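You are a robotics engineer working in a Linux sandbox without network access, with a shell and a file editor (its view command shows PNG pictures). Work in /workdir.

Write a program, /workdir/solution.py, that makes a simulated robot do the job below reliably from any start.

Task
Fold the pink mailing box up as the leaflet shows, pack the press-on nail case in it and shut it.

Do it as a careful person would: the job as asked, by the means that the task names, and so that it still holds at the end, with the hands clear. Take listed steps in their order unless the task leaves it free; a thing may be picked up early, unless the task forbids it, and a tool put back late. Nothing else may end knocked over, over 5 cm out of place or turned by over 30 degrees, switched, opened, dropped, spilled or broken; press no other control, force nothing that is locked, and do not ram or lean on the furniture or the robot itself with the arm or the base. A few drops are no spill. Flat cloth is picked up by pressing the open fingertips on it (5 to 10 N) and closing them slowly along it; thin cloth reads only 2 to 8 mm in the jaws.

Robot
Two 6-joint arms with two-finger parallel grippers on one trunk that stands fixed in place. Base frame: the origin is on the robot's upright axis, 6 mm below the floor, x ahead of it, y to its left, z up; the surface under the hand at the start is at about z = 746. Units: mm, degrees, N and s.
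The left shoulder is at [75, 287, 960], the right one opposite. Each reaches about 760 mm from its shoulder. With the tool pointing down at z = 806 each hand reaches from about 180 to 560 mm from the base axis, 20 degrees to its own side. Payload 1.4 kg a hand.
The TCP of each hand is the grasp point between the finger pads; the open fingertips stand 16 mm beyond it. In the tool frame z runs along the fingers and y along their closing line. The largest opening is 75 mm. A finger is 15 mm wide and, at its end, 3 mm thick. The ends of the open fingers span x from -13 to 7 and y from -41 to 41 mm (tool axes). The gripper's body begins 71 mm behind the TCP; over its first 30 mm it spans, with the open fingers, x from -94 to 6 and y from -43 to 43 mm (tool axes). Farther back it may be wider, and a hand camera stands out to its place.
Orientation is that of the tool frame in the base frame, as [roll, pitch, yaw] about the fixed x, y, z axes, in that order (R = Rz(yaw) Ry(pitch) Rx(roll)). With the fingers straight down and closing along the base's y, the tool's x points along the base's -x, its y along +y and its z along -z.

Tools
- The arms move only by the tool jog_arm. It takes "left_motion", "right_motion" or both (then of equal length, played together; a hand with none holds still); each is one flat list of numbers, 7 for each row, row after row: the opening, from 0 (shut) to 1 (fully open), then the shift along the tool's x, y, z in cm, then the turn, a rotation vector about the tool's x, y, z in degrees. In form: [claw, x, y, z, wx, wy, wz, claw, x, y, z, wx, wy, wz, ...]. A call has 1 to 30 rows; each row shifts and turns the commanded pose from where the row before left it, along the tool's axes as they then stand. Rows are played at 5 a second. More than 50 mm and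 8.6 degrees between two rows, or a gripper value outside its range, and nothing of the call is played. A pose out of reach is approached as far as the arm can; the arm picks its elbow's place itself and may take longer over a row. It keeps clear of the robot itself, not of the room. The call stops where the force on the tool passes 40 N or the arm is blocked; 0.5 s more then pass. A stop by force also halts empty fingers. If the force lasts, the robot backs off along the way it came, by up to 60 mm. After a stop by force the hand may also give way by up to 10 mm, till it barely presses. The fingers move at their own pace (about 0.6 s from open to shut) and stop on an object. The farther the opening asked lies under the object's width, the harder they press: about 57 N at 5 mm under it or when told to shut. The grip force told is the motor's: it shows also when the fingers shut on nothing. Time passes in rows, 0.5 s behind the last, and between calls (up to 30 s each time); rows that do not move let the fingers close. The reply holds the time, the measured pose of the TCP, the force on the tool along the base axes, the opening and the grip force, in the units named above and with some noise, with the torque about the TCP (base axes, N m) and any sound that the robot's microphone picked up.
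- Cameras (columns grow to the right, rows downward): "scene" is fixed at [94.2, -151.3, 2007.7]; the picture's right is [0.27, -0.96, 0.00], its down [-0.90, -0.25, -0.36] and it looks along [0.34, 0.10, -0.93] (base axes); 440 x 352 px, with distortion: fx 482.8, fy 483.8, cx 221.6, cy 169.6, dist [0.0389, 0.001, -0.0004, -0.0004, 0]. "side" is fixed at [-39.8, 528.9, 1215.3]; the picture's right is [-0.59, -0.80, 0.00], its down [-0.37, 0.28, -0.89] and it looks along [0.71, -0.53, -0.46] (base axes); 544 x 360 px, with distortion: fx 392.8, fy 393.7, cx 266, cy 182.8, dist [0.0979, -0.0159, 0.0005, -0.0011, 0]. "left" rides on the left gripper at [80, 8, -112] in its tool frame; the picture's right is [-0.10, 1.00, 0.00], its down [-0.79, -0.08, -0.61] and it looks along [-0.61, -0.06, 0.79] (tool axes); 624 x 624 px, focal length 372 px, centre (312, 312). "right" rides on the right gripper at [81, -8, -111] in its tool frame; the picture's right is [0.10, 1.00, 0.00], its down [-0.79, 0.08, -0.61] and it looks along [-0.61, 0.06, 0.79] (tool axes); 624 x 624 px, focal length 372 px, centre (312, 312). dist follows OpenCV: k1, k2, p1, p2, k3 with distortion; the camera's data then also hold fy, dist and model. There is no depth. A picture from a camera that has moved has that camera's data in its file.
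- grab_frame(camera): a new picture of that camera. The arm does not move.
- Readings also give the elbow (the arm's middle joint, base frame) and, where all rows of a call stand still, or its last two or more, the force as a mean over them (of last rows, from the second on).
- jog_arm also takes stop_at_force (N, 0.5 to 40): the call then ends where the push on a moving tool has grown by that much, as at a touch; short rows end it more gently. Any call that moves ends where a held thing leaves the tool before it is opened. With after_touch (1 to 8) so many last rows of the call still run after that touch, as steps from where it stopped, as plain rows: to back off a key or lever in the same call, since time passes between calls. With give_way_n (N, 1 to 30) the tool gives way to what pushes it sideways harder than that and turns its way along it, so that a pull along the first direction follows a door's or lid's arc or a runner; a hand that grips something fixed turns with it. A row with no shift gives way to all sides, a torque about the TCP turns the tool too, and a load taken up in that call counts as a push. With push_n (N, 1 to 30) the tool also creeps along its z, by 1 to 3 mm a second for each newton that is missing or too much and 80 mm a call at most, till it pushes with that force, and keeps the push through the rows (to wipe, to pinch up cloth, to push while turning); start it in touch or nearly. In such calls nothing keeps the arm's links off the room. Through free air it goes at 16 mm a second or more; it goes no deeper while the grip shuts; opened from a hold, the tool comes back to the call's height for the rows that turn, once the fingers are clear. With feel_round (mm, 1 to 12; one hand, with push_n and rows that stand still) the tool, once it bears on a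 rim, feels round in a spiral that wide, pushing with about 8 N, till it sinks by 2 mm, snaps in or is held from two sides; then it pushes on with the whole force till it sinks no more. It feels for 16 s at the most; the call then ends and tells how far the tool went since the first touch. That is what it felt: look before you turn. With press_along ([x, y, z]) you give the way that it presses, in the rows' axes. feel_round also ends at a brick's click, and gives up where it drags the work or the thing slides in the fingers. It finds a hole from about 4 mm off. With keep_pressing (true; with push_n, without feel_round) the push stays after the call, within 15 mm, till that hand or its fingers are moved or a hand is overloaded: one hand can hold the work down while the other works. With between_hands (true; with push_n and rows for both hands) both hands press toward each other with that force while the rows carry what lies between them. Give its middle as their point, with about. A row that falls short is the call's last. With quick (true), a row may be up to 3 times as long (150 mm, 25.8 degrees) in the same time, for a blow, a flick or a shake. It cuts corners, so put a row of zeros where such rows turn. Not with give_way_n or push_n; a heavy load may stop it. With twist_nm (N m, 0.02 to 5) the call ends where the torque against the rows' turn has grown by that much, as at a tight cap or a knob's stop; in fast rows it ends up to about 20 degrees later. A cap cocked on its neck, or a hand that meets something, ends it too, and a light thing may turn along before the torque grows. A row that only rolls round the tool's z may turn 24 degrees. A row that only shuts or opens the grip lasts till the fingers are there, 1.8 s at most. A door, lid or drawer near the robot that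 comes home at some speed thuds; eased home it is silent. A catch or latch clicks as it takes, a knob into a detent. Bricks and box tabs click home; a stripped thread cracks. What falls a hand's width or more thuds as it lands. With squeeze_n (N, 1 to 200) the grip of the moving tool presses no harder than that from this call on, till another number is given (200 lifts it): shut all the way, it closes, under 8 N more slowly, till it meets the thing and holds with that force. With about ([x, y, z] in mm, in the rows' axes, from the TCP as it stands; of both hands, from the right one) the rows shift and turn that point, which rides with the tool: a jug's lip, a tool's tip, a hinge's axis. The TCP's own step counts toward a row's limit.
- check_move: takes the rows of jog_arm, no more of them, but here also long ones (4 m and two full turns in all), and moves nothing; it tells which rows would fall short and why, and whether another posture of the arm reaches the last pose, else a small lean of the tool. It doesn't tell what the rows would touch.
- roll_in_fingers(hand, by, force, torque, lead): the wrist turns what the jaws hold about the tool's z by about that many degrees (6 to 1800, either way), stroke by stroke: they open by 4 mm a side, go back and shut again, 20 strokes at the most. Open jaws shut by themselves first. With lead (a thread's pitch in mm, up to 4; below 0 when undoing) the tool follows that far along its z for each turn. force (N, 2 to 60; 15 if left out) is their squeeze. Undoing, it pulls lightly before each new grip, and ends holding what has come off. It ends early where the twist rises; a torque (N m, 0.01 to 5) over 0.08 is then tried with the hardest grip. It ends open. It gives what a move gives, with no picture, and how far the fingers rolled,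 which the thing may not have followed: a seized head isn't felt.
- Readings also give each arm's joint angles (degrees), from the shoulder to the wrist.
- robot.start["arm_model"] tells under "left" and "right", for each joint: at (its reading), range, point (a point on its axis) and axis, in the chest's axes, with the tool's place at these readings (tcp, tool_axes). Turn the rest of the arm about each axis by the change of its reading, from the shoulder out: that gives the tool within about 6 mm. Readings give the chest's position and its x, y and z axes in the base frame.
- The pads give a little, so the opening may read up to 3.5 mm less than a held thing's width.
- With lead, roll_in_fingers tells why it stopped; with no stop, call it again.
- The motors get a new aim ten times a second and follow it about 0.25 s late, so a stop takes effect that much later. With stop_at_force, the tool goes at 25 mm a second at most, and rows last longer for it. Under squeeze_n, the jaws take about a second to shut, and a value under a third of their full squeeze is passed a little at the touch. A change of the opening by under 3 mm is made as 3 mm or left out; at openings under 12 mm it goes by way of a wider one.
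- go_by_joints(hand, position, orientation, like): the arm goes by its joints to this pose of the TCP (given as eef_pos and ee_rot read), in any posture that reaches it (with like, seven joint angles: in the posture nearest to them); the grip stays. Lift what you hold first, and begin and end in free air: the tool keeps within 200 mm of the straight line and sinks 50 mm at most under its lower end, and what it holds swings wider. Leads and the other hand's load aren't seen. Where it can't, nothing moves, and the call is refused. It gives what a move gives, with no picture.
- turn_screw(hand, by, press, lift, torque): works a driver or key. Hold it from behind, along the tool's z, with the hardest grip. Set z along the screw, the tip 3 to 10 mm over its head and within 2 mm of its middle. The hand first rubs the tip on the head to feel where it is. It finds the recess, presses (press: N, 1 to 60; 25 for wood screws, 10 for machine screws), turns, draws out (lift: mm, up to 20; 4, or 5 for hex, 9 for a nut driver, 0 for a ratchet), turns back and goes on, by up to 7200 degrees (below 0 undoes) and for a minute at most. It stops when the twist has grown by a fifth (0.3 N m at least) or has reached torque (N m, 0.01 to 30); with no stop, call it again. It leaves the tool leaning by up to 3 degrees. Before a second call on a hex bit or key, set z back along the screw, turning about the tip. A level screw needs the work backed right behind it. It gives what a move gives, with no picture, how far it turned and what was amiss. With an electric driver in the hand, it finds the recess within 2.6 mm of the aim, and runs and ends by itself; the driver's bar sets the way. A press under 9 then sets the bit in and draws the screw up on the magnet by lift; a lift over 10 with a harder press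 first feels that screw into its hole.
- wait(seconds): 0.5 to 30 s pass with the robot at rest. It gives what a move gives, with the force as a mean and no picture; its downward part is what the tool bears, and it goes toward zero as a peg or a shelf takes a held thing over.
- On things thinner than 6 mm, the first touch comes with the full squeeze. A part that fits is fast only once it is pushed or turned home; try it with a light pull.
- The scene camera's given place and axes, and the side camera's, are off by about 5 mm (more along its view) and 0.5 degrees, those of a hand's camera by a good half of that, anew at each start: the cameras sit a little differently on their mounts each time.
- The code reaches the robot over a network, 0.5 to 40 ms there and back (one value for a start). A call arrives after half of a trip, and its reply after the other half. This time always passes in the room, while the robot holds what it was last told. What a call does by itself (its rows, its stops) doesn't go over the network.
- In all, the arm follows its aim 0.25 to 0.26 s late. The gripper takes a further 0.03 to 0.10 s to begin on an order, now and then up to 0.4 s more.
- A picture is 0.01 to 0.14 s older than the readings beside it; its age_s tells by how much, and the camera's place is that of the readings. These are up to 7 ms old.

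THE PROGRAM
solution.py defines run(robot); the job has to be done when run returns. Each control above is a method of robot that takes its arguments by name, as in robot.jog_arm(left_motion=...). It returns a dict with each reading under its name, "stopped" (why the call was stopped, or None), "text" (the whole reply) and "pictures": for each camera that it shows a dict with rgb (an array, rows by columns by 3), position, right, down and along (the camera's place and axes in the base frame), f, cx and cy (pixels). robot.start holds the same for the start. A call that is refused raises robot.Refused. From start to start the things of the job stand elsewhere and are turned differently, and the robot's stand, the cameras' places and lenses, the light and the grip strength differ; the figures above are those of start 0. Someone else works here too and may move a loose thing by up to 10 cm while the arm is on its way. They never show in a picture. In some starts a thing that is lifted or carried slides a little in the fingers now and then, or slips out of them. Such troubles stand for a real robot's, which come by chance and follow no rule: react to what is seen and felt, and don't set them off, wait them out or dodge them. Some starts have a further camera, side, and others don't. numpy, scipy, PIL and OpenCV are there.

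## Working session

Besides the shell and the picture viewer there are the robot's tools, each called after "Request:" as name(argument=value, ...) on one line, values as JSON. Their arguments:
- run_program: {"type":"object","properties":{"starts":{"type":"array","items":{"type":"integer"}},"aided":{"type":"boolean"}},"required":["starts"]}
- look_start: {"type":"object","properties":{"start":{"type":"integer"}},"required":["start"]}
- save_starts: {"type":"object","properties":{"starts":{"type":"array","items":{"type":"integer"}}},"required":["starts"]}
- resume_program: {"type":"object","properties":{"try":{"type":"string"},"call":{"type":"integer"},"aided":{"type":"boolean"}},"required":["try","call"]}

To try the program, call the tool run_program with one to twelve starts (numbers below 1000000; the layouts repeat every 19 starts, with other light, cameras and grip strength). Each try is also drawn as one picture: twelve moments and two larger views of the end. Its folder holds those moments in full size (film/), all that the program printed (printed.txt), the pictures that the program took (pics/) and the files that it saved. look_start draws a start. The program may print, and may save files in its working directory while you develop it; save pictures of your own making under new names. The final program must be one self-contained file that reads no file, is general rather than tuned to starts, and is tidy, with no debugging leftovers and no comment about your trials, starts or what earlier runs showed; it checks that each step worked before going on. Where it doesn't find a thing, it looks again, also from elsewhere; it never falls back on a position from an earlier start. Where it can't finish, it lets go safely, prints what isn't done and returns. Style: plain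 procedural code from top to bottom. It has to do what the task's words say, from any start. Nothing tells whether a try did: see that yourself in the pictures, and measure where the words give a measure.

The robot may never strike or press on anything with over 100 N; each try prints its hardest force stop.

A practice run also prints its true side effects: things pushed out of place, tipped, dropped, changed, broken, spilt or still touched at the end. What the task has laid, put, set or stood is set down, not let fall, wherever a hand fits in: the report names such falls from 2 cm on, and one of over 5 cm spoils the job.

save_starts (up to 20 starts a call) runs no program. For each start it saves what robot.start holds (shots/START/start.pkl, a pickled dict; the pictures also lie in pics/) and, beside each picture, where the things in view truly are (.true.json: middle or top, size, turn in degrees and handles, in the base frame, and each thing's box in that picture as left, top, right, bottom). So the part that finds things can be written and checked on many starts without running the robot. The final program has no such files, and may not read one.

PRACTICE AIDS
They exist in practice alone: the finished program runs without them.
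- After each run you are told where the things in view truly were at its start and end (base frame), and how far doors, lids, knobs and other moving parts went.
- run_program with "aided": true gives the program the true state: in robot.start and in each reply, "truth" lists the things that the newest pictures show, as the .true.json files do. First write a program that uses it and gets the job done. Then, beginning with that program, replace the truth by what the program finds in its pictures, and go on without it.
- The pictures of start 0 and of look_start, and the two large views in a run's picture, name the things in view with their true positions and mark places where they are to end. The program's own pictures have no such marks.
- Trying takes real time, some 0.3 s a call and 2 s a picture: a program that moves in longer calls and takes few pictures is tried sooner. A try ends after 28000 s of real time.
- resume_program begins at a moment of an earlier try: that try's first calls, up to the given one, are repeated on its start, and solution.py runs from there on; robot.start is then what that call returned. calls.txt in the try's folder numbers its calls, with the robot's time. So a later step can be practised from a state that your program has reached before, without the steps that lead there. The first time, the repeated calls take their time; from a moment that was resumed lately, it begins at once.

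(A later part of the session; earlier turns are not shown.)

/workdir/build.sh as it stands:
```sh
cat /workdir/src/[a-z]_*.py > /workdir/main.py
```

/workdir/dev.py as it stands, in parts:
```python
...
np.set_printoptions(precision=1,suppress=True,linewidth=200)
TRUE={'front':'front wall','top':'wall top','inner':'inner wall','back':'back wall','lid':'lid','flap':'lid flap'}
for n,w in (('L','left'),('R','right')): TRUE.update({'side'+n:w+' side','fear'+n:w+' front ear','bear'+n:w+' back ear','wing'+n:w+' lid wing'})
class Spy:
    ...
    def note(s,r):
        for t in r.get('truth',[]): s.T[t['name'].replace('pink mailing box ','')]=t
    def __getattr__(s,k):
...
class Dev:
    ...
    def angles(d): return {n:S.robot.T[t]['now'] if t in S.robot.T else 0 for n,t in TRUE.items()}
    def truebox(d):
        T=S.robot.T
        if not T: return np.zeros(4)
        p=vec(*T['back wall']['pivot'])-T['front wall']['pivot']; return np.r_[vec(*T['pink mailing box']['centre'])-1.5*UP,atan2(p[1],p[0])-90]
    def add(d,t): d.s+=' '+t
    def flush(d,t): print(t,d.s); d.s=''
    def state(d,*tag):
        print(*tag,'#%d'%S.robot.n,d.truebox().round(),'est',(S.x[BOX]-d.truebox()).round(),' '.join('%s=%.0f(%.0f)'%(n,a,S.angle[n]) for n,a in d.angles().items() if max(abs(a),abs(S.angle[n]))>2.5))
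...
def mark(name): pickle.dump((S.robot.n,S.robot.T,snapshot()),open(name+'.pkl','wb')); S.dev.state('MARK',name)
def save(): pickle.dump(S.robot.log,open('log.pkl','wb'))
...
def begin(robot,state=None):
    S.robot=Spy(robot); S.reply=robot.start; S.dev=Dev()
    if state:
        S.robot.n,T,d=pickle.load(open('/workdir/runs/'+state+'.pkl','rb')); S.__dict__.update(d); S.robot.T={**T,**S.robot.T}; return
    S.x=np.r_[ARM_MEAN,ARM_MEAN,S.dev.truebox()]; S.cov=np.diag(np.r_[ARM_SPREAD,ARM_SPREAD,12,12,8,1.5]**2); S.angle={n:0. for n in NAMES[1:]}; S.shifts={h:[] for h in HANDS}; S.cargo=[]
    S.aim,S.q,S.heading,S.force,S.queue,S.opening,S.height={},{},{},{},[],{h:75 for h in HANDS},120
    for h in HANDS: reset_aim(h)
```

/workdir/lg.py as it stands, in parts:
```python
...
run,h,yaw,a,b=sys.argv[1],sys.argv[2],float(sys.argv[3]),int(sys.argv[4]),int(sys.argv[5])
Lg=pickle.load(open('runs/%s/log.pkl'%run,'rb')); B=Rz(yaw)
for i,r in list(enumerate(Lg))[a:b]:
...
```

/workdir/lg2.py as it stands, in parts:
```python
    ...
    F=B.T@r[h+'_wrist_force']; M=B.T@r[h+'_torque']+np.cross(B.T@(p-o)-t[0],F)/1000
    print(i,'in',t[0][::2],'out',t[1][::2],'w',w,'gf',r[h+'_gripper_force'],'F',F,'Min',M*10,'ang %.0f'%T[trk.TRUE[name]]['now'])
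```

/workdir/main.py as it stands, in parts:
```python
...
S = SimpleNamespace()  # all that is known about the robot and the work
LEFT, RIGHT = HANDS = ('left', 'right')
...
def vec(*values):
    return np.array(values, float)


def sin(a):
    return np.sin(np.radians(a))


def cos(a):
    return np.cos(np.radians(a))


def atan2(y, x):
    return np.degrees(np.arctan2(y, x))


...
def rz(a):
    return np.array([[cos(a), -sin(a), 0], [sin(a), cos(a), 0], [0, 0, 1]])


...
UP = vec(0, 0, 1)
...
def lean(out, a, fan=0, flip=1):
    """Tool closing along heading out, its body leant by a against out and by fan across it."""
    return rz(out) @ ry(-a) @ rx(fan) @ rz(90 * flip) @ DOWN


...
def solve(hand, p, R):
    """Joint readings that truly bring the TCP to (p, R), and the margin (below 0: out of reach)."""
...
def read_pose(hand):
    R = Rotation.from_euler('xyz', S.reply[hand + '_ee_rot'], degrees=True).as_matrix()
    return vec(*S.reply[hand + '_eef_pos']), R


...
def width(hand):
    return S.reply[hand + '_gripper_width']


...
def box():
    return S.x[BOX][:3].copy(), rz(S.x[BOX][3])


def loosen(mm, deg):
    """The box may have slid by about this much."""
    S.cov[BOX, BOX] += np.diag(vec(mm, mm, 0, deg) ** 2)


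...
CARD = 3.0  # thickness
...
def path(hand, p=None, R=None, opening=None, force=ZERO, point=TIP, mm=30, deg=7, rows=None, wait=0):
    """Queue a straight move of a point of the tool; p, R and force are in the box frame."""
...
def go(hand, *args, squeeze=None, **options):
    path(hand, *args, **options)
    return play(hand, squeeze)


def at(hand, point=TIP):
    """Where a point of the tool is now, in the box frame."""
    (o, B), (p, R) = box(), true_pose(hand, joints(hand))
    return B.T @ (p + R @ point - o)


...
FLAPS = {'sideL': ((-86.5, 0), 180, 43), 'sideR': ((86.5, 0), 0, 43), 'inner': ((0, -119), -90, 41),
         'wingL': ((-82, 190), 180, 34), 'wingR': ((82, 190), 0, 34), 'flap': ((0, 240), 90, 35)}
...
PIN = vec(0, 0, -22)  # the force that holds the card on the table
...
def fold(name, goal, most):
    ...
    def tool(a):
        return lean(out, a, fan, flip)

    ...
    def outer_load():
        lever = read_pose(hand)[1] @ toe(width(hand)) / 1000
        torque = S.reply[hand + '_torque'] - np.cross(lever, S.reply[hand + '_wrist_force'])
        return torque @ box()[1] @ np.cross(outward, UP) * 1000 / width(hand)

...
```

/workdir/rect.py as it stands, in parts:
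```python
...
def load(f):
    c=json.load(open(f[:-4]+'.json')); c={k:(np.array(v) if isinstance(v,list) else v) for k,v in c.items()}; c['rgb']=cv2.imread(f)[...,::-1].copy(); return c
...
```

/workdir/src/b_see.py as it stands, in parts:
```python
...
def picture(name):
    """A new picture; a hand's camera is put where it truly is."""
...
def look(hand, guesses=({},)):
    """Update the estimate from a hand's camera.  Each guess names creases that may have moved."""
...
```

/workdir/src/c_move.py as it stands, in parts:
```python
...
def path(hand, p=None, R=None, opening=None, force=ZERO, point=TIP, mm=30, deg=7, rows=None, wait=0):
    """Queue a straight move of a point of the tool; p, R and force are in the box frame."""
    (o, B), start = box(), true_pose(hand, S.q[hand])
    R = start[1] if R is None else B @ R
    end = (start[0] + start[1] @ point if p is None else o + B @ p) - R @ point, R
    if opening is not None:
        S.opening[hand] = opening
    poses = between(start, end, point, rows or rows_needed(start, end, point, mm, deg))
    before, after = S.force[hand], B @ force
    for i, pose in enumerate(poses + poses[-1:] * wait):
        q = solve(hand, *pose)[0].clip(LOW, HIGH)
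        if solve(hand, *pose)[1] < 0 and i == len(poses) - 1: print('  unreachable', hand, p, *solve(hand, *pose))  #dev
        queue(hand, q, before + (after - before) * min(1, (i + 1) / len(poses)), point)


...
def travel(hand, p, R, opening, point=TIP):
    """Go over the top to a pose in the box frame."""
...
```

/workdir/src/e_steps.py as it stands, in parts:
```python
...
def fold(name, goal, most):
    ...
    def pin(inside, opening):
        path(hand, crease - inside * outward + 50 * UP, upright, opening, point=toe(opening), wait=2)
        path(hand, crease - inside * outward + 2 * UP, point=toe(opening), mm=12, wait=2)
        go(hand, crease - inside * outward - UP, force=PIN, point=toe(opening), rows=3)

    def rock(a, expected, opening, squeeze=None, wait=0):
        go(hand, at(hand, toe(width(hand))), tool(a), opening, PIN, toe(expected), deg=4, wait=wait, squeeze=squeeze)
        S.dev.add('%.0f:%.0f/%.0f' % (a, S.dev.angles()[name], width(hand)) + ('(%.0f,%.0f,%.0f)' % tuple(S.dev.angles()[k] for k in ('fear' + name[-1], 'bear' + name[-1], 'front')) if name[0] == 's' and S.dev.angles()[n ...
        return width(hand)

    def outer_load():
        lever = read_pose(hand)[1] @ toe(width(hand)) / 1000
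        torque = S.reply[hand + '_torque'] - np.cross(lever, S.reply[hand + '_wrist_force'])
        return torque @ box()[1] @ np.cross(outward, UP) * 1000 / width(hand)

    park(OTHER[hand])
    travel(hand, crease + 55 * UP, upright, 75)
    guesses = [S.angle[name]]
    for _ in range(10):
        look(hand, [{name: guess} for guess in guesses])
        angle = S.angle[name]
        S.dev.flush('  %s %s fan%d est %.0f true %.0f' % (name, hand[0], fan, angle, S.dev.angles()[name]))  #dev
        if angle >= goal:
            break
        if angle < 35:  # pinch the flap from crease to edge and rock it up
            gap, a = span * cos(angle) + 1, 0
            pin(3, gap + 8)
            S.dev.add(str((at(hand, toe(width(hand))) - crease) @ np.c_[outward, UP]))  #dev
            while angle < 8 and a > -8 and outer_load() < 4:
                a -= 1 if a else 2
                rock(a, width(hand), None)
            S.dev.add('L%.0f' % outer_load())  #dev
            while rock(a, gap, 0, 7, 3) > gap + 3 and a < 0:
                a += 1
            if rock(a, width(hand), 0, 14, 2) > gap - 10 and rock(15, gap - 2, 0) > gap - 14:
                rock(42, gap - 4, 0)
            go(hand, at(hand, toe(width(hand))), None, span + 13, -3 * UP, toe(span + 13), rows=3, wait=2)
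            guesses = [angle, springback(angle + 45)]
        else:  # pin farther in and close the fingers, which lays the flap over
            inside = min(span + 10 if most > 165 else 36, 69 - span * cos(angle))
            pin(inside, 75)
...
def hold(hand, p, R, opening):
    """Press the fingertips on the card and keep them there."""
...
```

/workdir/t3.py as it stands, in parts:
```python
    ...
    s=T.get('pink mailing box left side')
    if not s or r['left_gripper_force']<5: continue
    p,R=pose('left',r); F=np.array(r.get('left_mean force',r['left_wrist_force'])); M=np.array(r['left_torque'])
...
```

```bash
cd /workdir; cat > lg4.py <<'E'
import pickle,sys,numpy as np
from dev import *
run,h,name,out,a,b=sys.argv[1],sys.argv[2],sys.argv[3],float(sys.argv[4]),int(sys.argv[5]),int(sys.argv[6])
Lg=pickle.load(open('runs/%s/log.pkl'%run,'rb')); T={}
for r in Lg:
    T.update({t['name'].replace('pink mailing box ',''):t for t in r.get('truth',[])})
    if not a<=r['n']<=b: continue
    o=np.array(T['pink mailing box']['centre']); d=np.array(T['back wall']['pivot'])-T['front wall']['pivot']
    B=rz(atan2(d[1],d[0])-90+out); S.reply=r; p,R=read_pose(h); w=width(h)
    t=sorted([B.T@(p+R@[0,s*w/2,16]-o) for s in (1,-1)],key=lambda x:x[0])
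    F=B.T@r[h+'_wrist_force']; M=B.T@r[h+'_torque']+np.cross(B.T@(p-o)-t[0],F)/1000
    print(r['n'],'in',t[0],'out',t[1],'w',w,'gf',r[h+'_gripper_force'],'F',F.round(),'M',(M*10).round(),'ang %.0f'%T[TRUE[name]]['now'],(B.T@o)[:2].round())
E
python lg4.py 030_start9 left sideR 0 79 118; python lg4.py 030_start9 left sideL 180 29 38
```

```text
79 in [51.   4.3 59.1] out [125.9  -0.1  57.6] w 75.0 gf 0.0 F [ 2. -1.  1.] M [ 1. -0. -0.] ang 0 [424. -76.]
81 in [83.5  3.   0.2] out [134.5  -0.1  -1.1] w 51.1 gf 0.3 F [-1. -1. 22.] M [ 1. -0.  0.] ang 0 [424. -76.]
82 in [83.3  3.3 -0.3] out [134.3   0.4  -2.8] w 51.1 gf 0.9 F [-2.  1. 22.] M [ 1. -0.  1.] ang 0 [424. -76.]
83 in [83.5  3.3 -0.2] out [134.5   0.5  -3.5] w 51.1 gf 0.6 F [-3.  1. 23.] M [ 0. -6.  1.] ang 0 [424. -76.]
84 in [83.3  2.1  0. ] out [131.5  -0.7  -2.7] w 48.4 gf 6.5 F [ 2. -1. 22.] M [ 1.  0. -0.] ang 0 [424. -76.]
85 in [82.2  1.1  0.2] out [130.5  -1.8  -1.9] w 48.4 gf 7.0 F [ 1. -0. 22.] M [ 1.  0. -1.] ang 1 [424. -76.]
86 in [82.   1.   0.1] out [130.2  -1.9  -0.9] w 48.3 gf 6.2 F [ 2. -0. 22.] M [ 1.  1. -2.] ang 3 [424. -76.]
87 in [81.8  1.1 -0.1] out [130.   -1.8  -0.3] w 48.3 gf 6.4 F [ 2. -1. 21.] M [ 1.  1. -1.] ang 4 [424. -76.]
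88 in [83.8  2.3 -0.6] out [131.   -0.4  -1.2] w 47.3 gf 10.9 F [-2.  1. 23.] M [ 0. -1.  0.] ang 3 [424. -76.]
89 in [82.8  2.7 -1.9] out [100.4   1.6   2. ] w 18.1 gf 0.1 F [-3. -0. 21.] M [ 0. -2.  0.] ang 0 [426. -76.]
90 in [85.4  1.2  1.4] out [139.2  -2.1  15.5] w 55.7 gf 0.1 F [-3.  3.  4.] M [-0. -1.  1.] ang 0 [426. -76.]
91 in [49.3  4.1 60.6] out [123.9   0.   59.6] w 74.8 gf 0.1 F [-3.  2.  1.] M [-0. -2.  1.] ang 0 [426. -76.]
93 in [84.1  5.4 -0.2] out [134.8   2.5  -1.3] w 50.8 gf 0.1 F [ 1. -2. 22.] M [ 2.  1. -1.] ang 0 [426. -76.]
94 in [84.   5.5 -0.3] out [134.9   2.7  -2.5] w 51.0 gf 1.2 F [-2.  0. 23.] M [ 1. -1. -0.] ang 0 [426. -76.]
95 in [84.2  5.6 -0.2] out [135.1   2.8  -3.3] w 51.0 gf 0.8 F [-4.  2. 22.] M [ 1. -4.  1.] ang 0 [426. -76.]
96 in [85.4  3.1  0.2] out [130.7   0.1  -2. ] w 45.5 gf 11.0 F [-1.  0. 19.] M [ 1. -0. -0.] ang 1 [425. -79.]
97 in [85.3  2.9 -0.2] out [130.6  -0.   -3.3] w 45.5 gf 10.1 F [-2.  1. 22.] M [ 0. -2. -1.] ang 0 [425. -79.]
98 in [82.2  6.5 -2.8] out [114.2   4.8   4.5] w 32.8 gf 0.0 F [-0. -0. 21.] M [ 1.  0. -0.] ang 0 [427. -76.]
99 in [81.3  4.7 -7.3] out [81.3  4.7 -7.3] w 0.0 gf 9.2 F [-1. -1. 21.] M [1. 0. 0.] ang 0 [427. -78.]
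100 in [87.3  2.8  0.3] out [127.6  -0.5  38.1] w 55.3 gf 0.1 F [-0.  0.  4.] M [ 0. -0.  0.] ang 0 [427. -80.]
101 in [50.6  7.3 59.7] out [125.1   2.8  58.8] w 74.6 gf 0.2 F [-2.  2.  0.] M [-0. -1.  1.] ang 0 [427. -80.]
103 in [83.8  6.5 -0.2] out [135.6   3.3  -1.7] w 51.9 gf 0.2 F [-2.  0. 22.] M [ 1. -1.  0.] ang 0 [427. -80.]
104 in [83.6  6.7 -0.4] out [135.5   3.6  -3.1] w 52.1 gf 0.8 F [-3.  1. 24.] M [ 1. -1.  0.] ang 0 [427. -80.]
105 in [83.9  6.6 -0.2] out [135.8   3.6  -3.4] w 52.1 gf 0.8 F [-4.  2. 23.] M [ 1. -6.  1.] ang 0 [427. -80.]
106 in [87.7  4.9  0.4] out [131.6   2.7  -1.6] w 44.0 gf 8.3 F [-0. -1. 19.] M [ 1. -0.  1.] ang 2 [428. -76.]
107 in [89.   5.8 -0.1] out [132.    3.6  -2.7] w 43.1 gf 11.9 F [-1.  1. 22.] M [ 1. -1.  0.] ang 0 [428. -76.]
108 in [83.3  6.4 -3. ] out [124.7   4.    6.5] w 42.6 gf 9.0 F [ 1. -1. 21.] M [ 1.  2. -1.] ang 18 [428. -76.]
109 in [83.8  5.8 -6.6] out [96.5  4.5  4.1] w 16.7 gf 0.0 F [-1. -1. 21.] M [ 1.  0. -0.] ang 4 [428. -79.]
110 in [89.7  3.   0.6] out [130.    0.1  38.6] w 55.4 gf 0.0 F [ 0. -1.  3.] M [ 0. -0.  0.] ang 4 [428. -79.]
111 in [51.2  7.6 59.3] out [125.9   3.7  58.1] w 74.8 gf 0.1 F [-5.  3. -0.] M [-1. -1.  2.] ang 4 [428. -79.]
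113 in [83.1  4.9 -0.2] out [135.1   1.8  -1.5] w 52.1 gf 0.5 F [-0.  0. 22.] M [ 1. -0.  0.] ang 4 [428. -79.]
114 in [83.4  5.  -0.2] out [135.4   2.1  -2.8] w 52.2 gf 0.7 F [-2.  1. 22.] M [ 1. -1.  1.] ang 4 [428. -79.]
115 in [83.7  5.1  0.1] out [135.6   2.1  -3.3] w 52.1 gf 0.2 F [-5.  1. 23.] M [ 0. -9.  1.] ang 4 [428. -79.]
116 in [83.5  3.8  0.2] out [131.    0.9  -2.2] w 47.7 gf 10.7 F [ 2. -0. 21.] M [ 1.  0. -0.] ang 5 [429. -80.]
117 in [82.8  3.2  0.4] out [130.3   0.1  -1.8] w 47.7 gf 10.5 F [ 1. -1. 22.] M [ 1.  1. -1.] ang 5 [429. -80.]
118 in [82.4  2.8  0.2] out [130.   -0.3  -1.2] w 47.7 gf 10.6 F [ 1. -0. 21.] M [ 1.  0. -1.] ang 6 [429. -80.]
30 in [82.6 -0.4 -0. ] out [134.4  -3.7   0.9] w 51.9 gf 0.0 F [ 1. -1. 24.] M [-2.  0. -1.] ang 0 [-365.  221.]
31 in [83.3 -2.7 -1.1] out [135.1  -6.1  -2. ] w 51.9 gf 0.3 F [-0.  2. 21.] M [-2.  0. -1.] ang 0 [-365.  221.]
32 in [83.4 -2.9 -1. ] out [135.3  -6.3  -2.2] w 52.1 gf 0.7 F [-2.  0. 20.] M [-1. -4. -1.] ang 0 [-365.  221.]
33 in [80.4 -1.2  0.4] out [129.2  -4.3  -0.8] w 48.9 gf 4.4 F [ 1. -1. 21.] M [-1. -2.  0.] ang 0 [-363.  221.]
34 in [84.2 -0.8  0.6] out [125.8  -3.5   0. ] w 41.7 gf 13.1 F [ 1. -1. 22.] M [-1.  2. -0.] ang 2 [-364.  220.]
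35 in [86.4 -0.9  0.4] out [127.6  -3.7  -0.1] w 41.3 gf 12.7 F [ 2. -2. 23.] M [-1.  1. -0.] ang 1 [-364.  220.]
36 in [83.1 -0.9  1.6] out [122.7  -3.5  11.5] w 40.9 gf 11.0 F [ 1. -2. 24.] M [-1.  3.  1.] ang 16 [-362.  222.]
37 in [81.4  1.6  3.8] out [110.7  -0.6  29.8] w 39.2 gf 9.6 F [ 2. -2. 24.] M [-1.  3. -1.] ang 44 [-362.  222.]
38 in [85.2  4.3  7.3] out [125.1   0.9  46.3] w 55.9 gf 0.0 F [-1.  2.  3.] M [-1. -0.  0.] ang 15 [-362.  222.]
```

```bash
cd /workdir; cat > solution.py <<'E'
import sys; sys.path.insert(0,'/workdir')
from dev import *
def run(robot):
    begin(robot,'029_start9/survey'); d=pickle.load(open('/workdir/runs/030_start9/look080.pkl','rb')); S.__dict__.update(d['S']); S.robot.n=79
    name='sideR'; hand=LEFT; flip=-1
    p, out, span = FLAPS[name]
    crease, outward = vec(*p, CARD), vec(cos(out), sin(out), 0)
    for fan,ins,sq,sp in [(f,i,s,v) for f in (-20,-10) for i in (0,3) for s,v in ((7,1.5),(7,4),(14,1.5),(14,4))]:
        upright = lean(out, 0, fan, flip); tool=lambda a:lean(out,a,fan,flip)
        toe=lambda w:vec(-6 * np.sign(upright[2, 0]) * bool(fan), -np.sign(upright[:, 1] @ outward) * w / 2, 16)
        def rock(a, expected, opening, squeeze=None, wait=0,deg=4):
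            go(hand, at(hand, toe(width(hand))), tool(a), opening, PIN, toe(expected), deg=deg, wait=wait, squeeze=squeeze)
            w=width(hand); l=(at(hand,toe(-w))-at(hand,toe(w)))[2]/w*57.3
            S.dev.add('%.1f:%.1f/%.0f/%.0f' % (l, S.dev.angles()[name], w,S.reply['left_gripper_force'])); return w
        def outer_load():
            lever = read_pose(hand)[1] @ toe(width(hand)) / 1000
            torque = S.reply[hand + '_torque'] - np.cross(lever, S.reply[hand + '_wrist_force'])
            return torque @ box()[1] @ np.cross(outward, UP) * 1000 / width(hand)
        look(hand,[{name:0}]); gap=span+ins+1; w=gap+6; a=0
        path(hand, crease - ins * outward + 50 * UP, upright, w, point=toe(w), wait=2)
        path(hand, crease - ins * outward + 2 * UP, point=toe(w), mm=12, wait=2)
        go(hand, crease - ins * outward - UP, force=PIN, point=toe(w), rows=3)
        while a > -8 and outer_load() < 4:
            a -= 1 if a else 2
            rock(a, width(hand), None)
        S.dev.s=''
        rock(a,gap,0,7,3); rock(a,width(hand),0,sq,2); rock(a+8,width(hand),0,deg=sp)
        S.dev.flush(str((fan,ins,sq,sp,toe(0)[0])))
        go(hand, at(hand, toe(width(hand))), None, span + 13, -3 * UP, toe(span + 13), rows=3, wait=2)
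        path(hand, at(hand) + 35 * UP); go(hand, crease + 55 * UP, upright, 75); loosen(5,2)
    S.dev.state(); save()
E
```

```text
(no output)
```

Request:
resume_program(try="030_start9", call=79, aided=true)

```text
start 9: the program ran to its end; ended at 345 s after 149 calls; force stops 0; side effects: none; picture: runs/031_start9/film.png
truly, at the start (base frame, mm): pink mailing box middle [426.0, -8.0, 732.0], turned 30.0 degrees; press-on nail case middle [610.0, -260.0, 741.0], turned 13.0 degrees; pink mailing box inside top [425.0, -6.0, 733.0], turned 30.0 degrees; pink mailing box lid middle [337.0, 145.0, 732.0], turned to 0.0 degrees (shut 90.0, open 0.0); pink mailing box back wall middle [380.0, 71.0, 732.0], turned to -0.0 degrees (shut 90.0, open 0.0); pink mailing box left lid wing middle [251.0, 98.0, 732.0], turned to 0.0 degrees (shut 90.0, open 0.0); pink mailing box left back ear middle [287.0, 16.0, 732.0], turned to 0.0 degrees (shut 90.0, open 0.0); pink mailing box lid flap middle [297.0, 215.0, 732.0], turned to 0.0 degrees (shut 90.0, open 0.0); pink mailing box left side middle [332.0, -62.0, 732.0], turned to 0.0 degrees (shut 90.0, open 0.0); pink mailing box right lid wing middle [421.0, 196.0, 732.0], turned to 0.0 degrees (shut 90.0, open 0.0); pink mailing box right back ear middle [474.0, 124.0, 732.0], turned to 0.0 degrees (shut 90.0, open 0.0); pink mailing box right side middle [519.0, 47.0, 732.0], turned to 0.0 degrees (shut 90.0, open 0.0); pink mailing box front wall middle [471.0, -86.0, 732.0], turned to -0.0 degrees (shut 90.0, open 0.0); pink mailing box left front ear middle [379.0, -142.0, 732.0], turned to -0.0 degrees (shut 90.0, open 0.0); pink mailing box wall top middle [484.0, -108.0, 732.0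], turned to -0.0 degrees (shut 90.0, open 0.0); pink mailing box right front ear middle [566.0, -34.0, 732.0], turned to -0.0 degrees (shut 90.0, open 0.0)
truly, at the end (base frame, mm): pink mailing box middle [442.0, 57.0, 732.0], turned 18.0 degrees; press-on nail case middle [610.0, -260.0, 741.0], turned 13.0 degrees; pink mailing box inside top [441.0, 59.0, 733.0], turned 18.0 degrees; pink mailing box right side middle [545.0, 91.0, 732.0], turned to 0.8 degrees (shut 90.0, open 0.0); pink mailing box right back ear middle [516.0, 176.0, 732.0], turned to 0.1 degrees (shut 90.0, open 0.0); pink mailing box right front ear middle [573.0, 3.0, 732.0], turned to 0.2 degrees (shut 90.0, open 0.0); pink mailing box back wall middle [413.0, 143.0, 732.0], turned to 0.0 degrees (shut 90.0, open 0.0); pink mailing box front wall middle [470.0, -29.0, 732.0], turned to 0.1 degrees (shut 90.0, open 0.0); pink mailing box wall top middle [478.0, -53.0, 732.0], turned to -0.0 degrees (shut 90.0, open 0.0); pink mailing box left side middle [355.0, 28.0, 753.0], turned to 75.7 degrees (shut 90.0, open 0.0); pink mailing box inner wall middle [486.0, -76.0, 732.0], turned to -0.0 degrees (shut 90.0, open 0.0); pink mailing box right lid wing middle [479.0, 258.0, 732.0], turned to 0.0 degrees (shut 90.0, open 0.0); pink mailing box left back ear middle [326.0, 114.0, 752.0], turned to -0.5 degrees (shut 90.0, open 0.0); pink mailing box lid middle [387.0, 225.0, 732.0], turned to -0.0 degrees (shut 90.0, open 0.0); pink mailing box left front ear middle [383.0, -60.0, 753.0], turned to -0.5 degrees (shut 90.0, open 0.0); leaflet middle [699.0, 236.0, 863.0], turned -58.0 degrees
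truly, parts that move: pink mailing box lid turns from 90 (shut) to 0 (open) degrees: 0 at the start, 0 to 0.1 on the way, -0 at the end; pink mailing box back wall turns from 90 (shut) to 0 (open) degrees: -0 at the start, -0.2 to -0 on the way, 0 at the end; pink mailing box left lid wing turns from 90 (shut) to 0 (open) degrees: 0 at the start, 0 to 0 on the way, 0 at the end; pink mailing box left back ear turns from 90 (shut) to 0 (open) degrees: 0 at the start, -5.6 to 0 on the way, -0.5 at the end; pink mailing box lid flap turns from 90 (shut) to 0 (open) degrees: 0 at the start, 0 to 0 on the way, 0 at the end; pink mailing box left side turns from 90 (shut) to 0 (open) degrees: 0 at the start, 0 to 136.6 on the way, 75.7 at the end; pink mailing box right lid wing turns from 90 (shut) to 0 (open) degrees: 0 at the start, 0 to 0 on the way, 0 at the end; pink mailing box right back ear turns from 90 (shut) to 0 (open) degrees: 0 at the start, 0 to 0.1 on the way, 0.1 at the end
  53. ] [ 24.4  80.2  13.9  80.4  80.9 -50.8] -1.1650194833871979
  unreachable left [79.3  4.4 -3.5] [ 23.7  86.6  13.9  76.3  78.8 -51.4] -0.28209648596163106
  unreachable left [80.7  2.9 -2.2] [ 23.8  86.4  13.9  76.4  78.8 -51.2] -0.541406088936526
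(-10, 3, 7, 1.5, np.float64(6.0))  -2.2:0.6/50/10 -2.1:1.2/43/11 4.4:8.4/42/9
  unreachable left [83.5  0.  53. ] [ 24.4  80.2  13.9  80.4  80.8 -51. ] -1.440007134138284
  unreachable left [80.3  3.9 -1.9] [ 23.5  86.4  13.9  76.5  78.8 -51.6] -1.1389475467804573
  unreachable left [83.3  2.5 -1.2] [ 23.7  86.3  13.9  76.6  78.8 -51.4] -1.2738973045208581
(-10, 3, 7, 4, np.float64(6.0))  -2.2:0.5/46/9 -2.5:-0.0/46/10 5.6:8.7/46/8
  unreachable left [83.5  0.  53. ] [ 24.2  80.2  13.9  80.3  80.8 -50.8] -2.1978295307667963
  unreachable left [83.7  2.1 -1.6] [ 23.6  86.3  13.9  75.8  79.4 -51.3] -1.8603077549781801
  unreachable left [82.7  4.2  0.1] [ 23.3  86.2  13.9  76.7  78.8 -51.6] -2.5851858822534837
  unreachable left [82.7  4.6  0.3] [ 23.   86.3  13.9  77.4  78.1 -51.8] -4.173659851591481
  unreachable left [81.8  5.5 -0.3] [ 23.2  86.3  13.9  77.4  78.1 -51.6] -2.429259634160701
  unreachable left [84.7  3.8 -0.1] [ 23.3  86.3  13.9  77.4  78.1 -51.6] -3.4772135983569115
(-10, 3, 14, 1.5, np.float64(6.0))  -2.7:0.2/44/11 -2.7:0.1/44/11 3.4:7.2/44/9
  unreachable left [83.5  0.  53. ] [ 24.2  80.2  13.9  80.3  80.8 -50.9] -2.717862794469397
  unreachable left [85.2 -0.8 -1.2] [ 23.6  86.3  13.9  75.8  79.5 -51.3] -4.05553996646222
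  unreachable left [84.5  0.2  0.8] [ 23.4  86.2  13.9  76.7  78.8 -51.5] -5.264368433828679
  unreachable left [83.9  0.4  0.5] [ 23.2  86.3  13.9  77.4  78.1 -51.6] -6.670893176279435
  unreachable left [84.   0.3  0.7] [ 22.9  86.4  13.9  78.1  77.4 -51.8] -8.442924115436995
  unreachable left [85.  -0.2 -0.7] [ 22.7  86.6  13.9  78.7  76.8 -52. ] -10.654836978552623
  unreachable left [85.   0.4 -1.3] [ 22.4  86.8  13.9  79.3  76.1 -52.3] -12.17933755443903
  unreachable left [84.8  0.2 -0.1] [ 22.7  86.6  13.9  79.5  76.1 -52. ] -10.914766138395578
  unreachable left [88.5 -0.8  0.5] [ 22.7  86.5  13.9  79.5  76.1 -52. ] -11.655361615166896
(-10, 3, 14, 4, np.float64(6.0))  -2.8:0.3/42/12 -2.8:0.3/42/11 0.9:4.2/41/10
  unreachable left [89.6 -2.1 -3. ] [ 24.   86.3  13.9  73.4  81.5 -51.1] -1.3828613036729394
  unreachable left [119.7  -7.3  39. ] [ 23.8  81.9  13.9  77.8  81.5 -51.3] -3.8167220339963137
#228 [442.  57. 730.  18.] est [ 1. -2. -3. -0.] sideL=76(77)
```

```bash
cd /workdir; grep -v unreach runs/031_start9/printed.txt | sed 's/np.float64//' 
```

```text
(-20, 0, 7, 1.5, (6.0))  -2.2:0.7/44/9 -2.8:0.0/44/9 4.3:7.8/44/8
(-20, 0, 7, 4, (6.0))  -2.3:0.9/43/10 -2.9:0.2/43/10 4.4:8.1/43/9
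(-20, 0, 14, 1.5, (6.0))  -2.4:0.6/48/4 -2.9:0.1/47/12 4.7:8.8/47/11
(-20, 0, 14, 4, (6.0))  -2.4:0.5/48/6 -3.0:0.0/47/12 4.8:8.9/47/11
(-20, 3, 7, 1.5, (6.0))  -2.2:0.8/47/9 -2.8:0.0/47/8 4.5:8.6/47/8
(-20, 3, 7, 4, (6.0))  -2.4:0.5/49/6 -2.8:0.0/49/7 4.9:9.1/49/6
(-20, 3, 14, 1.5, (6.0))  -2.4:0.5/48/11 -2.9:0.0/48/10 4.2:8.4/48/9
(-20, 3, 14, 4, (6.0))  -1.9:1.0/48/8 -2.6:0.3/47/11 4.5:8.6/47/10
(-10, 0, 7, 1.5, (6.0))  -2.3:0.4/41/6 -2.9:-0.0/41/6 4.5:7.9/41/5
(-10, 0, 7, 4, (6.0))  -1.9:1.3/45/7 -2.9:-0.0/45/5 5.0:8.3/42/6
(-10, 0, 14, 1.5, (6.0))  -2.3:0.8/45/4 -3.0:-0.0/44/10 4.8:8.9/44/8
(-10, 0, 14, 4, (6.0))  -2.6:0.5/42/6 -2.7:0.3/41/14 5.5:8.3/41/13
(-10, 3, 7, 1.5, (6.0))  -2.2:0.6/50/10 -2.1:1.2/43/11 4.4:8.4/42/9
(-10, 3, 7, 4, (6.0))  -2.2:0.5/46/9 -2.5:-0.0/46/10 5.6:8.7/46/8
(-10, 3, 14, 1.5, (6.0))  -2.7:0.2/44/11 -2.7:0.1/44/11 3.4:7.2/44/9
(-10, 3, 14, 4, (6.0))  -2.8:0.3/42/12 -2.8:0.3/42/11 0.9:4.2/41/10
#228 [442.  57. 730.  18.] est [ 1. -2. -3. -0.] sideL=76(77)
```

```bash
cd /workdir/src; python - <<'E'
s=open('e_steps.py').read()
old=s[s.index("            while rock(a, gap, 0, 7, 3) > gap + 3"):s.index("            go(hand, at(hand, toe(width(hand))), None, span + 13")]
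s=s.replace(old,'''            gripped = rock(a, rock(a, gap, 0, 7, 3), 0, 14, 3)
            margin = np.clip(margin + .6 * (gap - 1 - gripped), -1, 5)
            if rock(15, gripped - 1, 0) > gap - 11:
                rock(42, width(hand) - 2, 0)
''')
s=s.replace("pin(3, gap + 8)","pin(margin, gap + 8)").replace("    guesses = [S.angle[name]]\n    for _ in range(10):","    guesses, margin = [S.angle[name]], 2\n    for _ in range(14):").replace("deg=4, wait=wait","deg=3, wait=wait")
open('e_steps.py','w').write(s)
s=open('c_move.py').read()
s=s.replace("print('  unreachable', hand, p, *solve(hand, *pose))","print('  unreachable', S.robot.n, hand[0], '%.0f' % solve(hand, *pose)[1])")
open('c_move.py','w').write(s)
E
cd ..; sh build.sh; cat > solution.py <<'E'
import sys; sys.path.insert(0,'/workdir')
from dev import *
def s2(tag):
    A=S.dev.angles(); print(tag,'#%d'%S.robot.n,at(RIGHT).round(),'w%.0f'%width(RIGHT),'F',(box()[1].T@S.reply['right_wrist_force']).round(),'| %.0f %.0f %.0f | s %.0f %.0f e %.0f %.0f'%tuple(A[n] for n in ('front','top','inner','sideL','sideR','fearL','fearR')),S.dev.truebox().round())
def run(robot):
    begin(robot,'030_start9/inner')
    hold(LEFT,vec(-25,18,3),lean(90,-25,0,-1),0)
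    X=25; W=lambda a:lean(-90,a,10,1)
    travel(RIGHT,vec(X,-180,40),W(-45),0); look(RIGHT); go(RIGHT,vec(X,-175,4)); mark('scoop')
    go(RIGHT,vec(X,-140,4),mm=8); s2('under')
    for f,r,a in ((30,63,-45),(60,60,-40),(90,64,-32),(105,70,-30),(116,72,-30),(126,68,-30),(134,60,-30),(140,52,-30)):
        go(RIGHT,vec(X,-69-r*cos(f),1.5+r*sin(f)),W(a),mm=6); s2('arc %d'%f)
        if f==126: mark('up')
    picture('right'); picture('left'); picture('scene'); mark('over')
    save()
E
```

```text
(no output)
```

Request:
resume_program(try="030_start9", call=214, aided=true)

```text
start 9: the program ran to its end; ended at 429 s after 19 calls; force stops 0; side effects: nail box is still touched; nail box inner is still touched; picture: runs/032_start9/film.png
truly, at the start (base frame, mm): pink mailing box middle [426.0, -8.0, 732.0], turned 30.0 degrees; press-on nail case middle [610.0, -260.0, 741.0], turned 13.0 degrees; pink mailing box inside top [425.0, -6.0, 733.0], turned 30.0 degrees; pink mailing box lid middle [337.0, 145.0, 732.0], turned to 0.0 degrees (shut 90.0, open 0.0); pink mailing box back wall middle [380.0, 71.0, 732.0], turned to -0.0 degrees (shut 90.0, open 0.0); pink mailing box left lid wing middle [251.0, 98.0, 732.0], turned to 0.0 degrees (shut 90.0, open 0.0); pink mailing box left back ear middle [287.0, 16.0, 732.0], turned to 0.0 degrees (shut 90.0, open 0.0); pink mailing box lid flap middle [297.0, 215.0, 732.0], turned to 0.0 degrees (shut 90.0, open 0.0); pink mailing box left side middle [332.0, -62.0, 732.0], turned to 0.0 degrees (shut 90.0, open 0.0); pink mailing box right lid wing middle [421.0, 196.0, 732.0], turned to 0.0 degrees (shut 90.0, open 0.0); pink mailing box right back ear middle [474.0, 124.0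, 732.0], turned to 0.0 degrees (shut 90.0, open 0.0); pink mailing box right side middle [519.0, 47.0, 732.0], turned to 0.0 degrees (shut 90.0, open 0.0); pink mailing box front wall middle [471.0, -86.0, 732.0], turned to -0.0 degrees (shut 90.0, open 0.0); pink mailing box left front ear middle [379.0, -142.0, 732.0], turned to -0.0 degrees (shut 90.0, open 0.0); pink mailing box wall top middle [484.0, -108.0, 732.0], turned to -0.0 degrees (shut 90.0, open 0.0); pink mailing box right front ear middle [566.0, -34.0, 732.0], turned to -0.0 degrees (shut 90.0, open 0.0)
truly, at the end (base frame, mm): pink mailing box middle [430.0, 52.0, 732.0], turned 18.0 degrees; press-on nail case middle [610.0, -260.0, 741.0], turned 13.0 degrees; pink mailing box inside top [430.0, 53.0, 733.0], turned 18.0 degrees; pink mailing box inner wall middle [442.0, 14.0, 786.0], turned to 58.1 degrees (shut 90.0, open 0.0); pink mailing box wall top middle [449.0, -7.0, 778.0], turned to 9.1 degrees (shut 90.0, open 0.0); pink mailing box front wall middle [450.0, -11.0, 753.0], turned to 99.1 degrees (shut 90.0, open 0.0); pink mailing box left back ear middle [340.0, 98.0, 760.0], turned to 75.5 degrees (shut 90.0, open 0.0); pink mailing box back wall middle [403.0, 138.0, 732.0], turned to 0.0 degrees (shut 90.0, open 0.0); pink mailing box right front ear middle [515.0, 23.0, 760.0], turned to 118.1 degrees (shut 90.0, open 0.0); pink mailing box left side middle [340.0, 23.0, 752.0], turned to 68.6 degrees (shut 90.0, open 0.0); pink mailing box right side middle [520.0, 80.0, 752.0], turned to 68.9 degrees (shut 90.0, open 0.0); pink mailing box left front ear middle [376.0, -20.0, 760.0], turned to 121.5 degrees (shut 90.0, open 0.0); pink mailing box right back ear middle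 [477.0, 141.0, 760.0], turned to 76.8 degrees (shut 90.0, open 0.0); pink mailing box lid middle [377.0, 220.0, 732.0], turned to -0.0 degrees (shut 90.0, open 0.0); pink mailing box left lid wing middle [283.0, 193.0, 732.0], turned to 0.0 degrees (shut 90.0, open 0.0); pink mailing box right lid wing middle [470.0, 252.0, 732.0], turned to 0.0 degrees (shut 90.0, open 0.0)
truly, parts that move: pink mailing box lid turns from 90 (shut) to 0 (open) degrees: 0 at the start, 0 to 0.6 on the way, -0 at the end; pink mailing box back wall turns from 90 (shut) to 0 (open) degrees: -0 at the start, -0.2 to -0 on the way, 0 at the end; pink mailing box left lid wing turns from 90 (shut) to 0 (open) degrees: 0 at the start, 0 to 0 on the way, 0 at the end; pink mailing box left back ear turns from 90 (shut) to 0 (open) degrees: 0 at the start, -0.6 to 146.6 on the way, 75.5 at the end; pink mailing box lid flap turns from 90 (shut) to 0 (open) degrees: 0 at the start, 0 to 0 on the way, 0 at the end; pink mailing box left side turns from 90 (shut) to 0 (open) degrees: 0 at the start, 0 to 76.2 on the way, 68.6 at the end; pink mailing box right lid wing turns from 90 (shut) to 0 (open) degrees: 0 at the start, 0 to 0 on the way, 0 at the end; pink mailing box right back ear turns from 90 (shut) to 0 (open) degrees: 0 at the start, -6 to 148.5 on the way, 76.8 at the end
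  hold [-0.1 13.3 -4.1]
MARK scoop #221 [430.  51. 730.  18.] est [ 4. -2. -1. -0.] inner=36(37) sideL=70(70) fearL=80(80) bearL=76(76) sideR=63(63) fearR=76(75) bearR=77(77)
under #222 [  25. -141.    1.] w0 F [ 0. -0.  0.] | 0 0 36 | s 70 63 e 80 76 [430.  51. 730.  18.]
arc 30 #223 [  22. -129.   22.] w0 F [ 3. -1. -2.] | 9 4 44 | s 70 63 e 80 76 [430.  51. 730.  18.]
arc 60 #224 [  22. -119.   35.] w0 F [ 1. -3. -1.] | 20 7 53 | s 70 63 e 80 76 [430.  51. 730.  18.]
arc 90 #225 [ 23. -82.  61.] w0 F [ 2. -2. -1.] | 63 7 54 | s 70 63 e 80 76 [430.  51. 730.  18.]
arc 105 #226 [ 24. -61.  68.] w0 F [-1. -2.  0.] | 79 6 51 | s 70 63 e 85 85 [430.  52. 730.  18.]
arc 116 #227 [ 26. -46.  68.] w0 F [-2. -2.  2.] | 88 6 51 | s 70 63 e 92 96 [430.  52. 730.  18.]
arc 126 #228 [ 27. -36.  63.] w0 F [-4. -2.  2.] | 96 7 55 | s 71 66 e 106 110 [430.  52. 730.  18.]
MARK up #228 [430.  52. 730.  18.] est [ 4. -3. -1. -0.] front=96(0) top=7(0) inner=55(37) sideL=71(70) fearL=106(80) bearL=76(76) sideR=66(63) fearR=110(75) bearR=77(77)
arc 134 #229 [ 27. -32.  59.] w0 F [-1. -2.  6.] | 98 8 58 | s 70 68 e 120 116 [430.  52. 730.  18.]
arc 140 #230 [ 27. -32.  57.] w0 F [-3. -3.  7.] | 99 9 58 | s 69 69 e 122 118 [430.  52. 730.  18.]
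MARK over #233 [430.  52. 730.  18.] est [ 4. -3. -1. -0.] front=99(0) top=9(0) inner=58(37) sideL=69(70) fearL=122(80) bearL=76(76) sideR=69(63) fearR=118(75) bearR=77(77)
```

```bash
cd /workdir; cat > v.py <<'E'
import sys,glob,cv2,numpy as np
run,n=sys.argv[1],int(sys.argv[2]); skip=int(sys.argv[3]) if len(sys.argv)>3 else 0
f=sorted(glob.glob('runs/%s/pics/*.png'%run)); f=f[len(f)-n-skip:len(f)-skip]; ims=[]
for x in f:
    im=cv2.imread(x)
    if 'left' in x or 'right' in x: im=im[::-1,::-1][124:]
    ims.append(cv2.resize(im,(im.shape[1]*400//im.shape[0],400)))
print([x.split('/')[-1] for x in f])
c=2 if n in(2,4) else 3
ims=[cv2.resize(i,(500,400)) for i in ims]; ims+=[ims[0]*0]*(-len(ims)%c)
cv2.imwrite('tmp/a.png',np.vstack([np.hstack(ims[i:i+c]) for i in range(0,len(ims),c)]))
E
python v.py 032_start9 2 1
```

```text
['274_right.png', '275_left.png']
```

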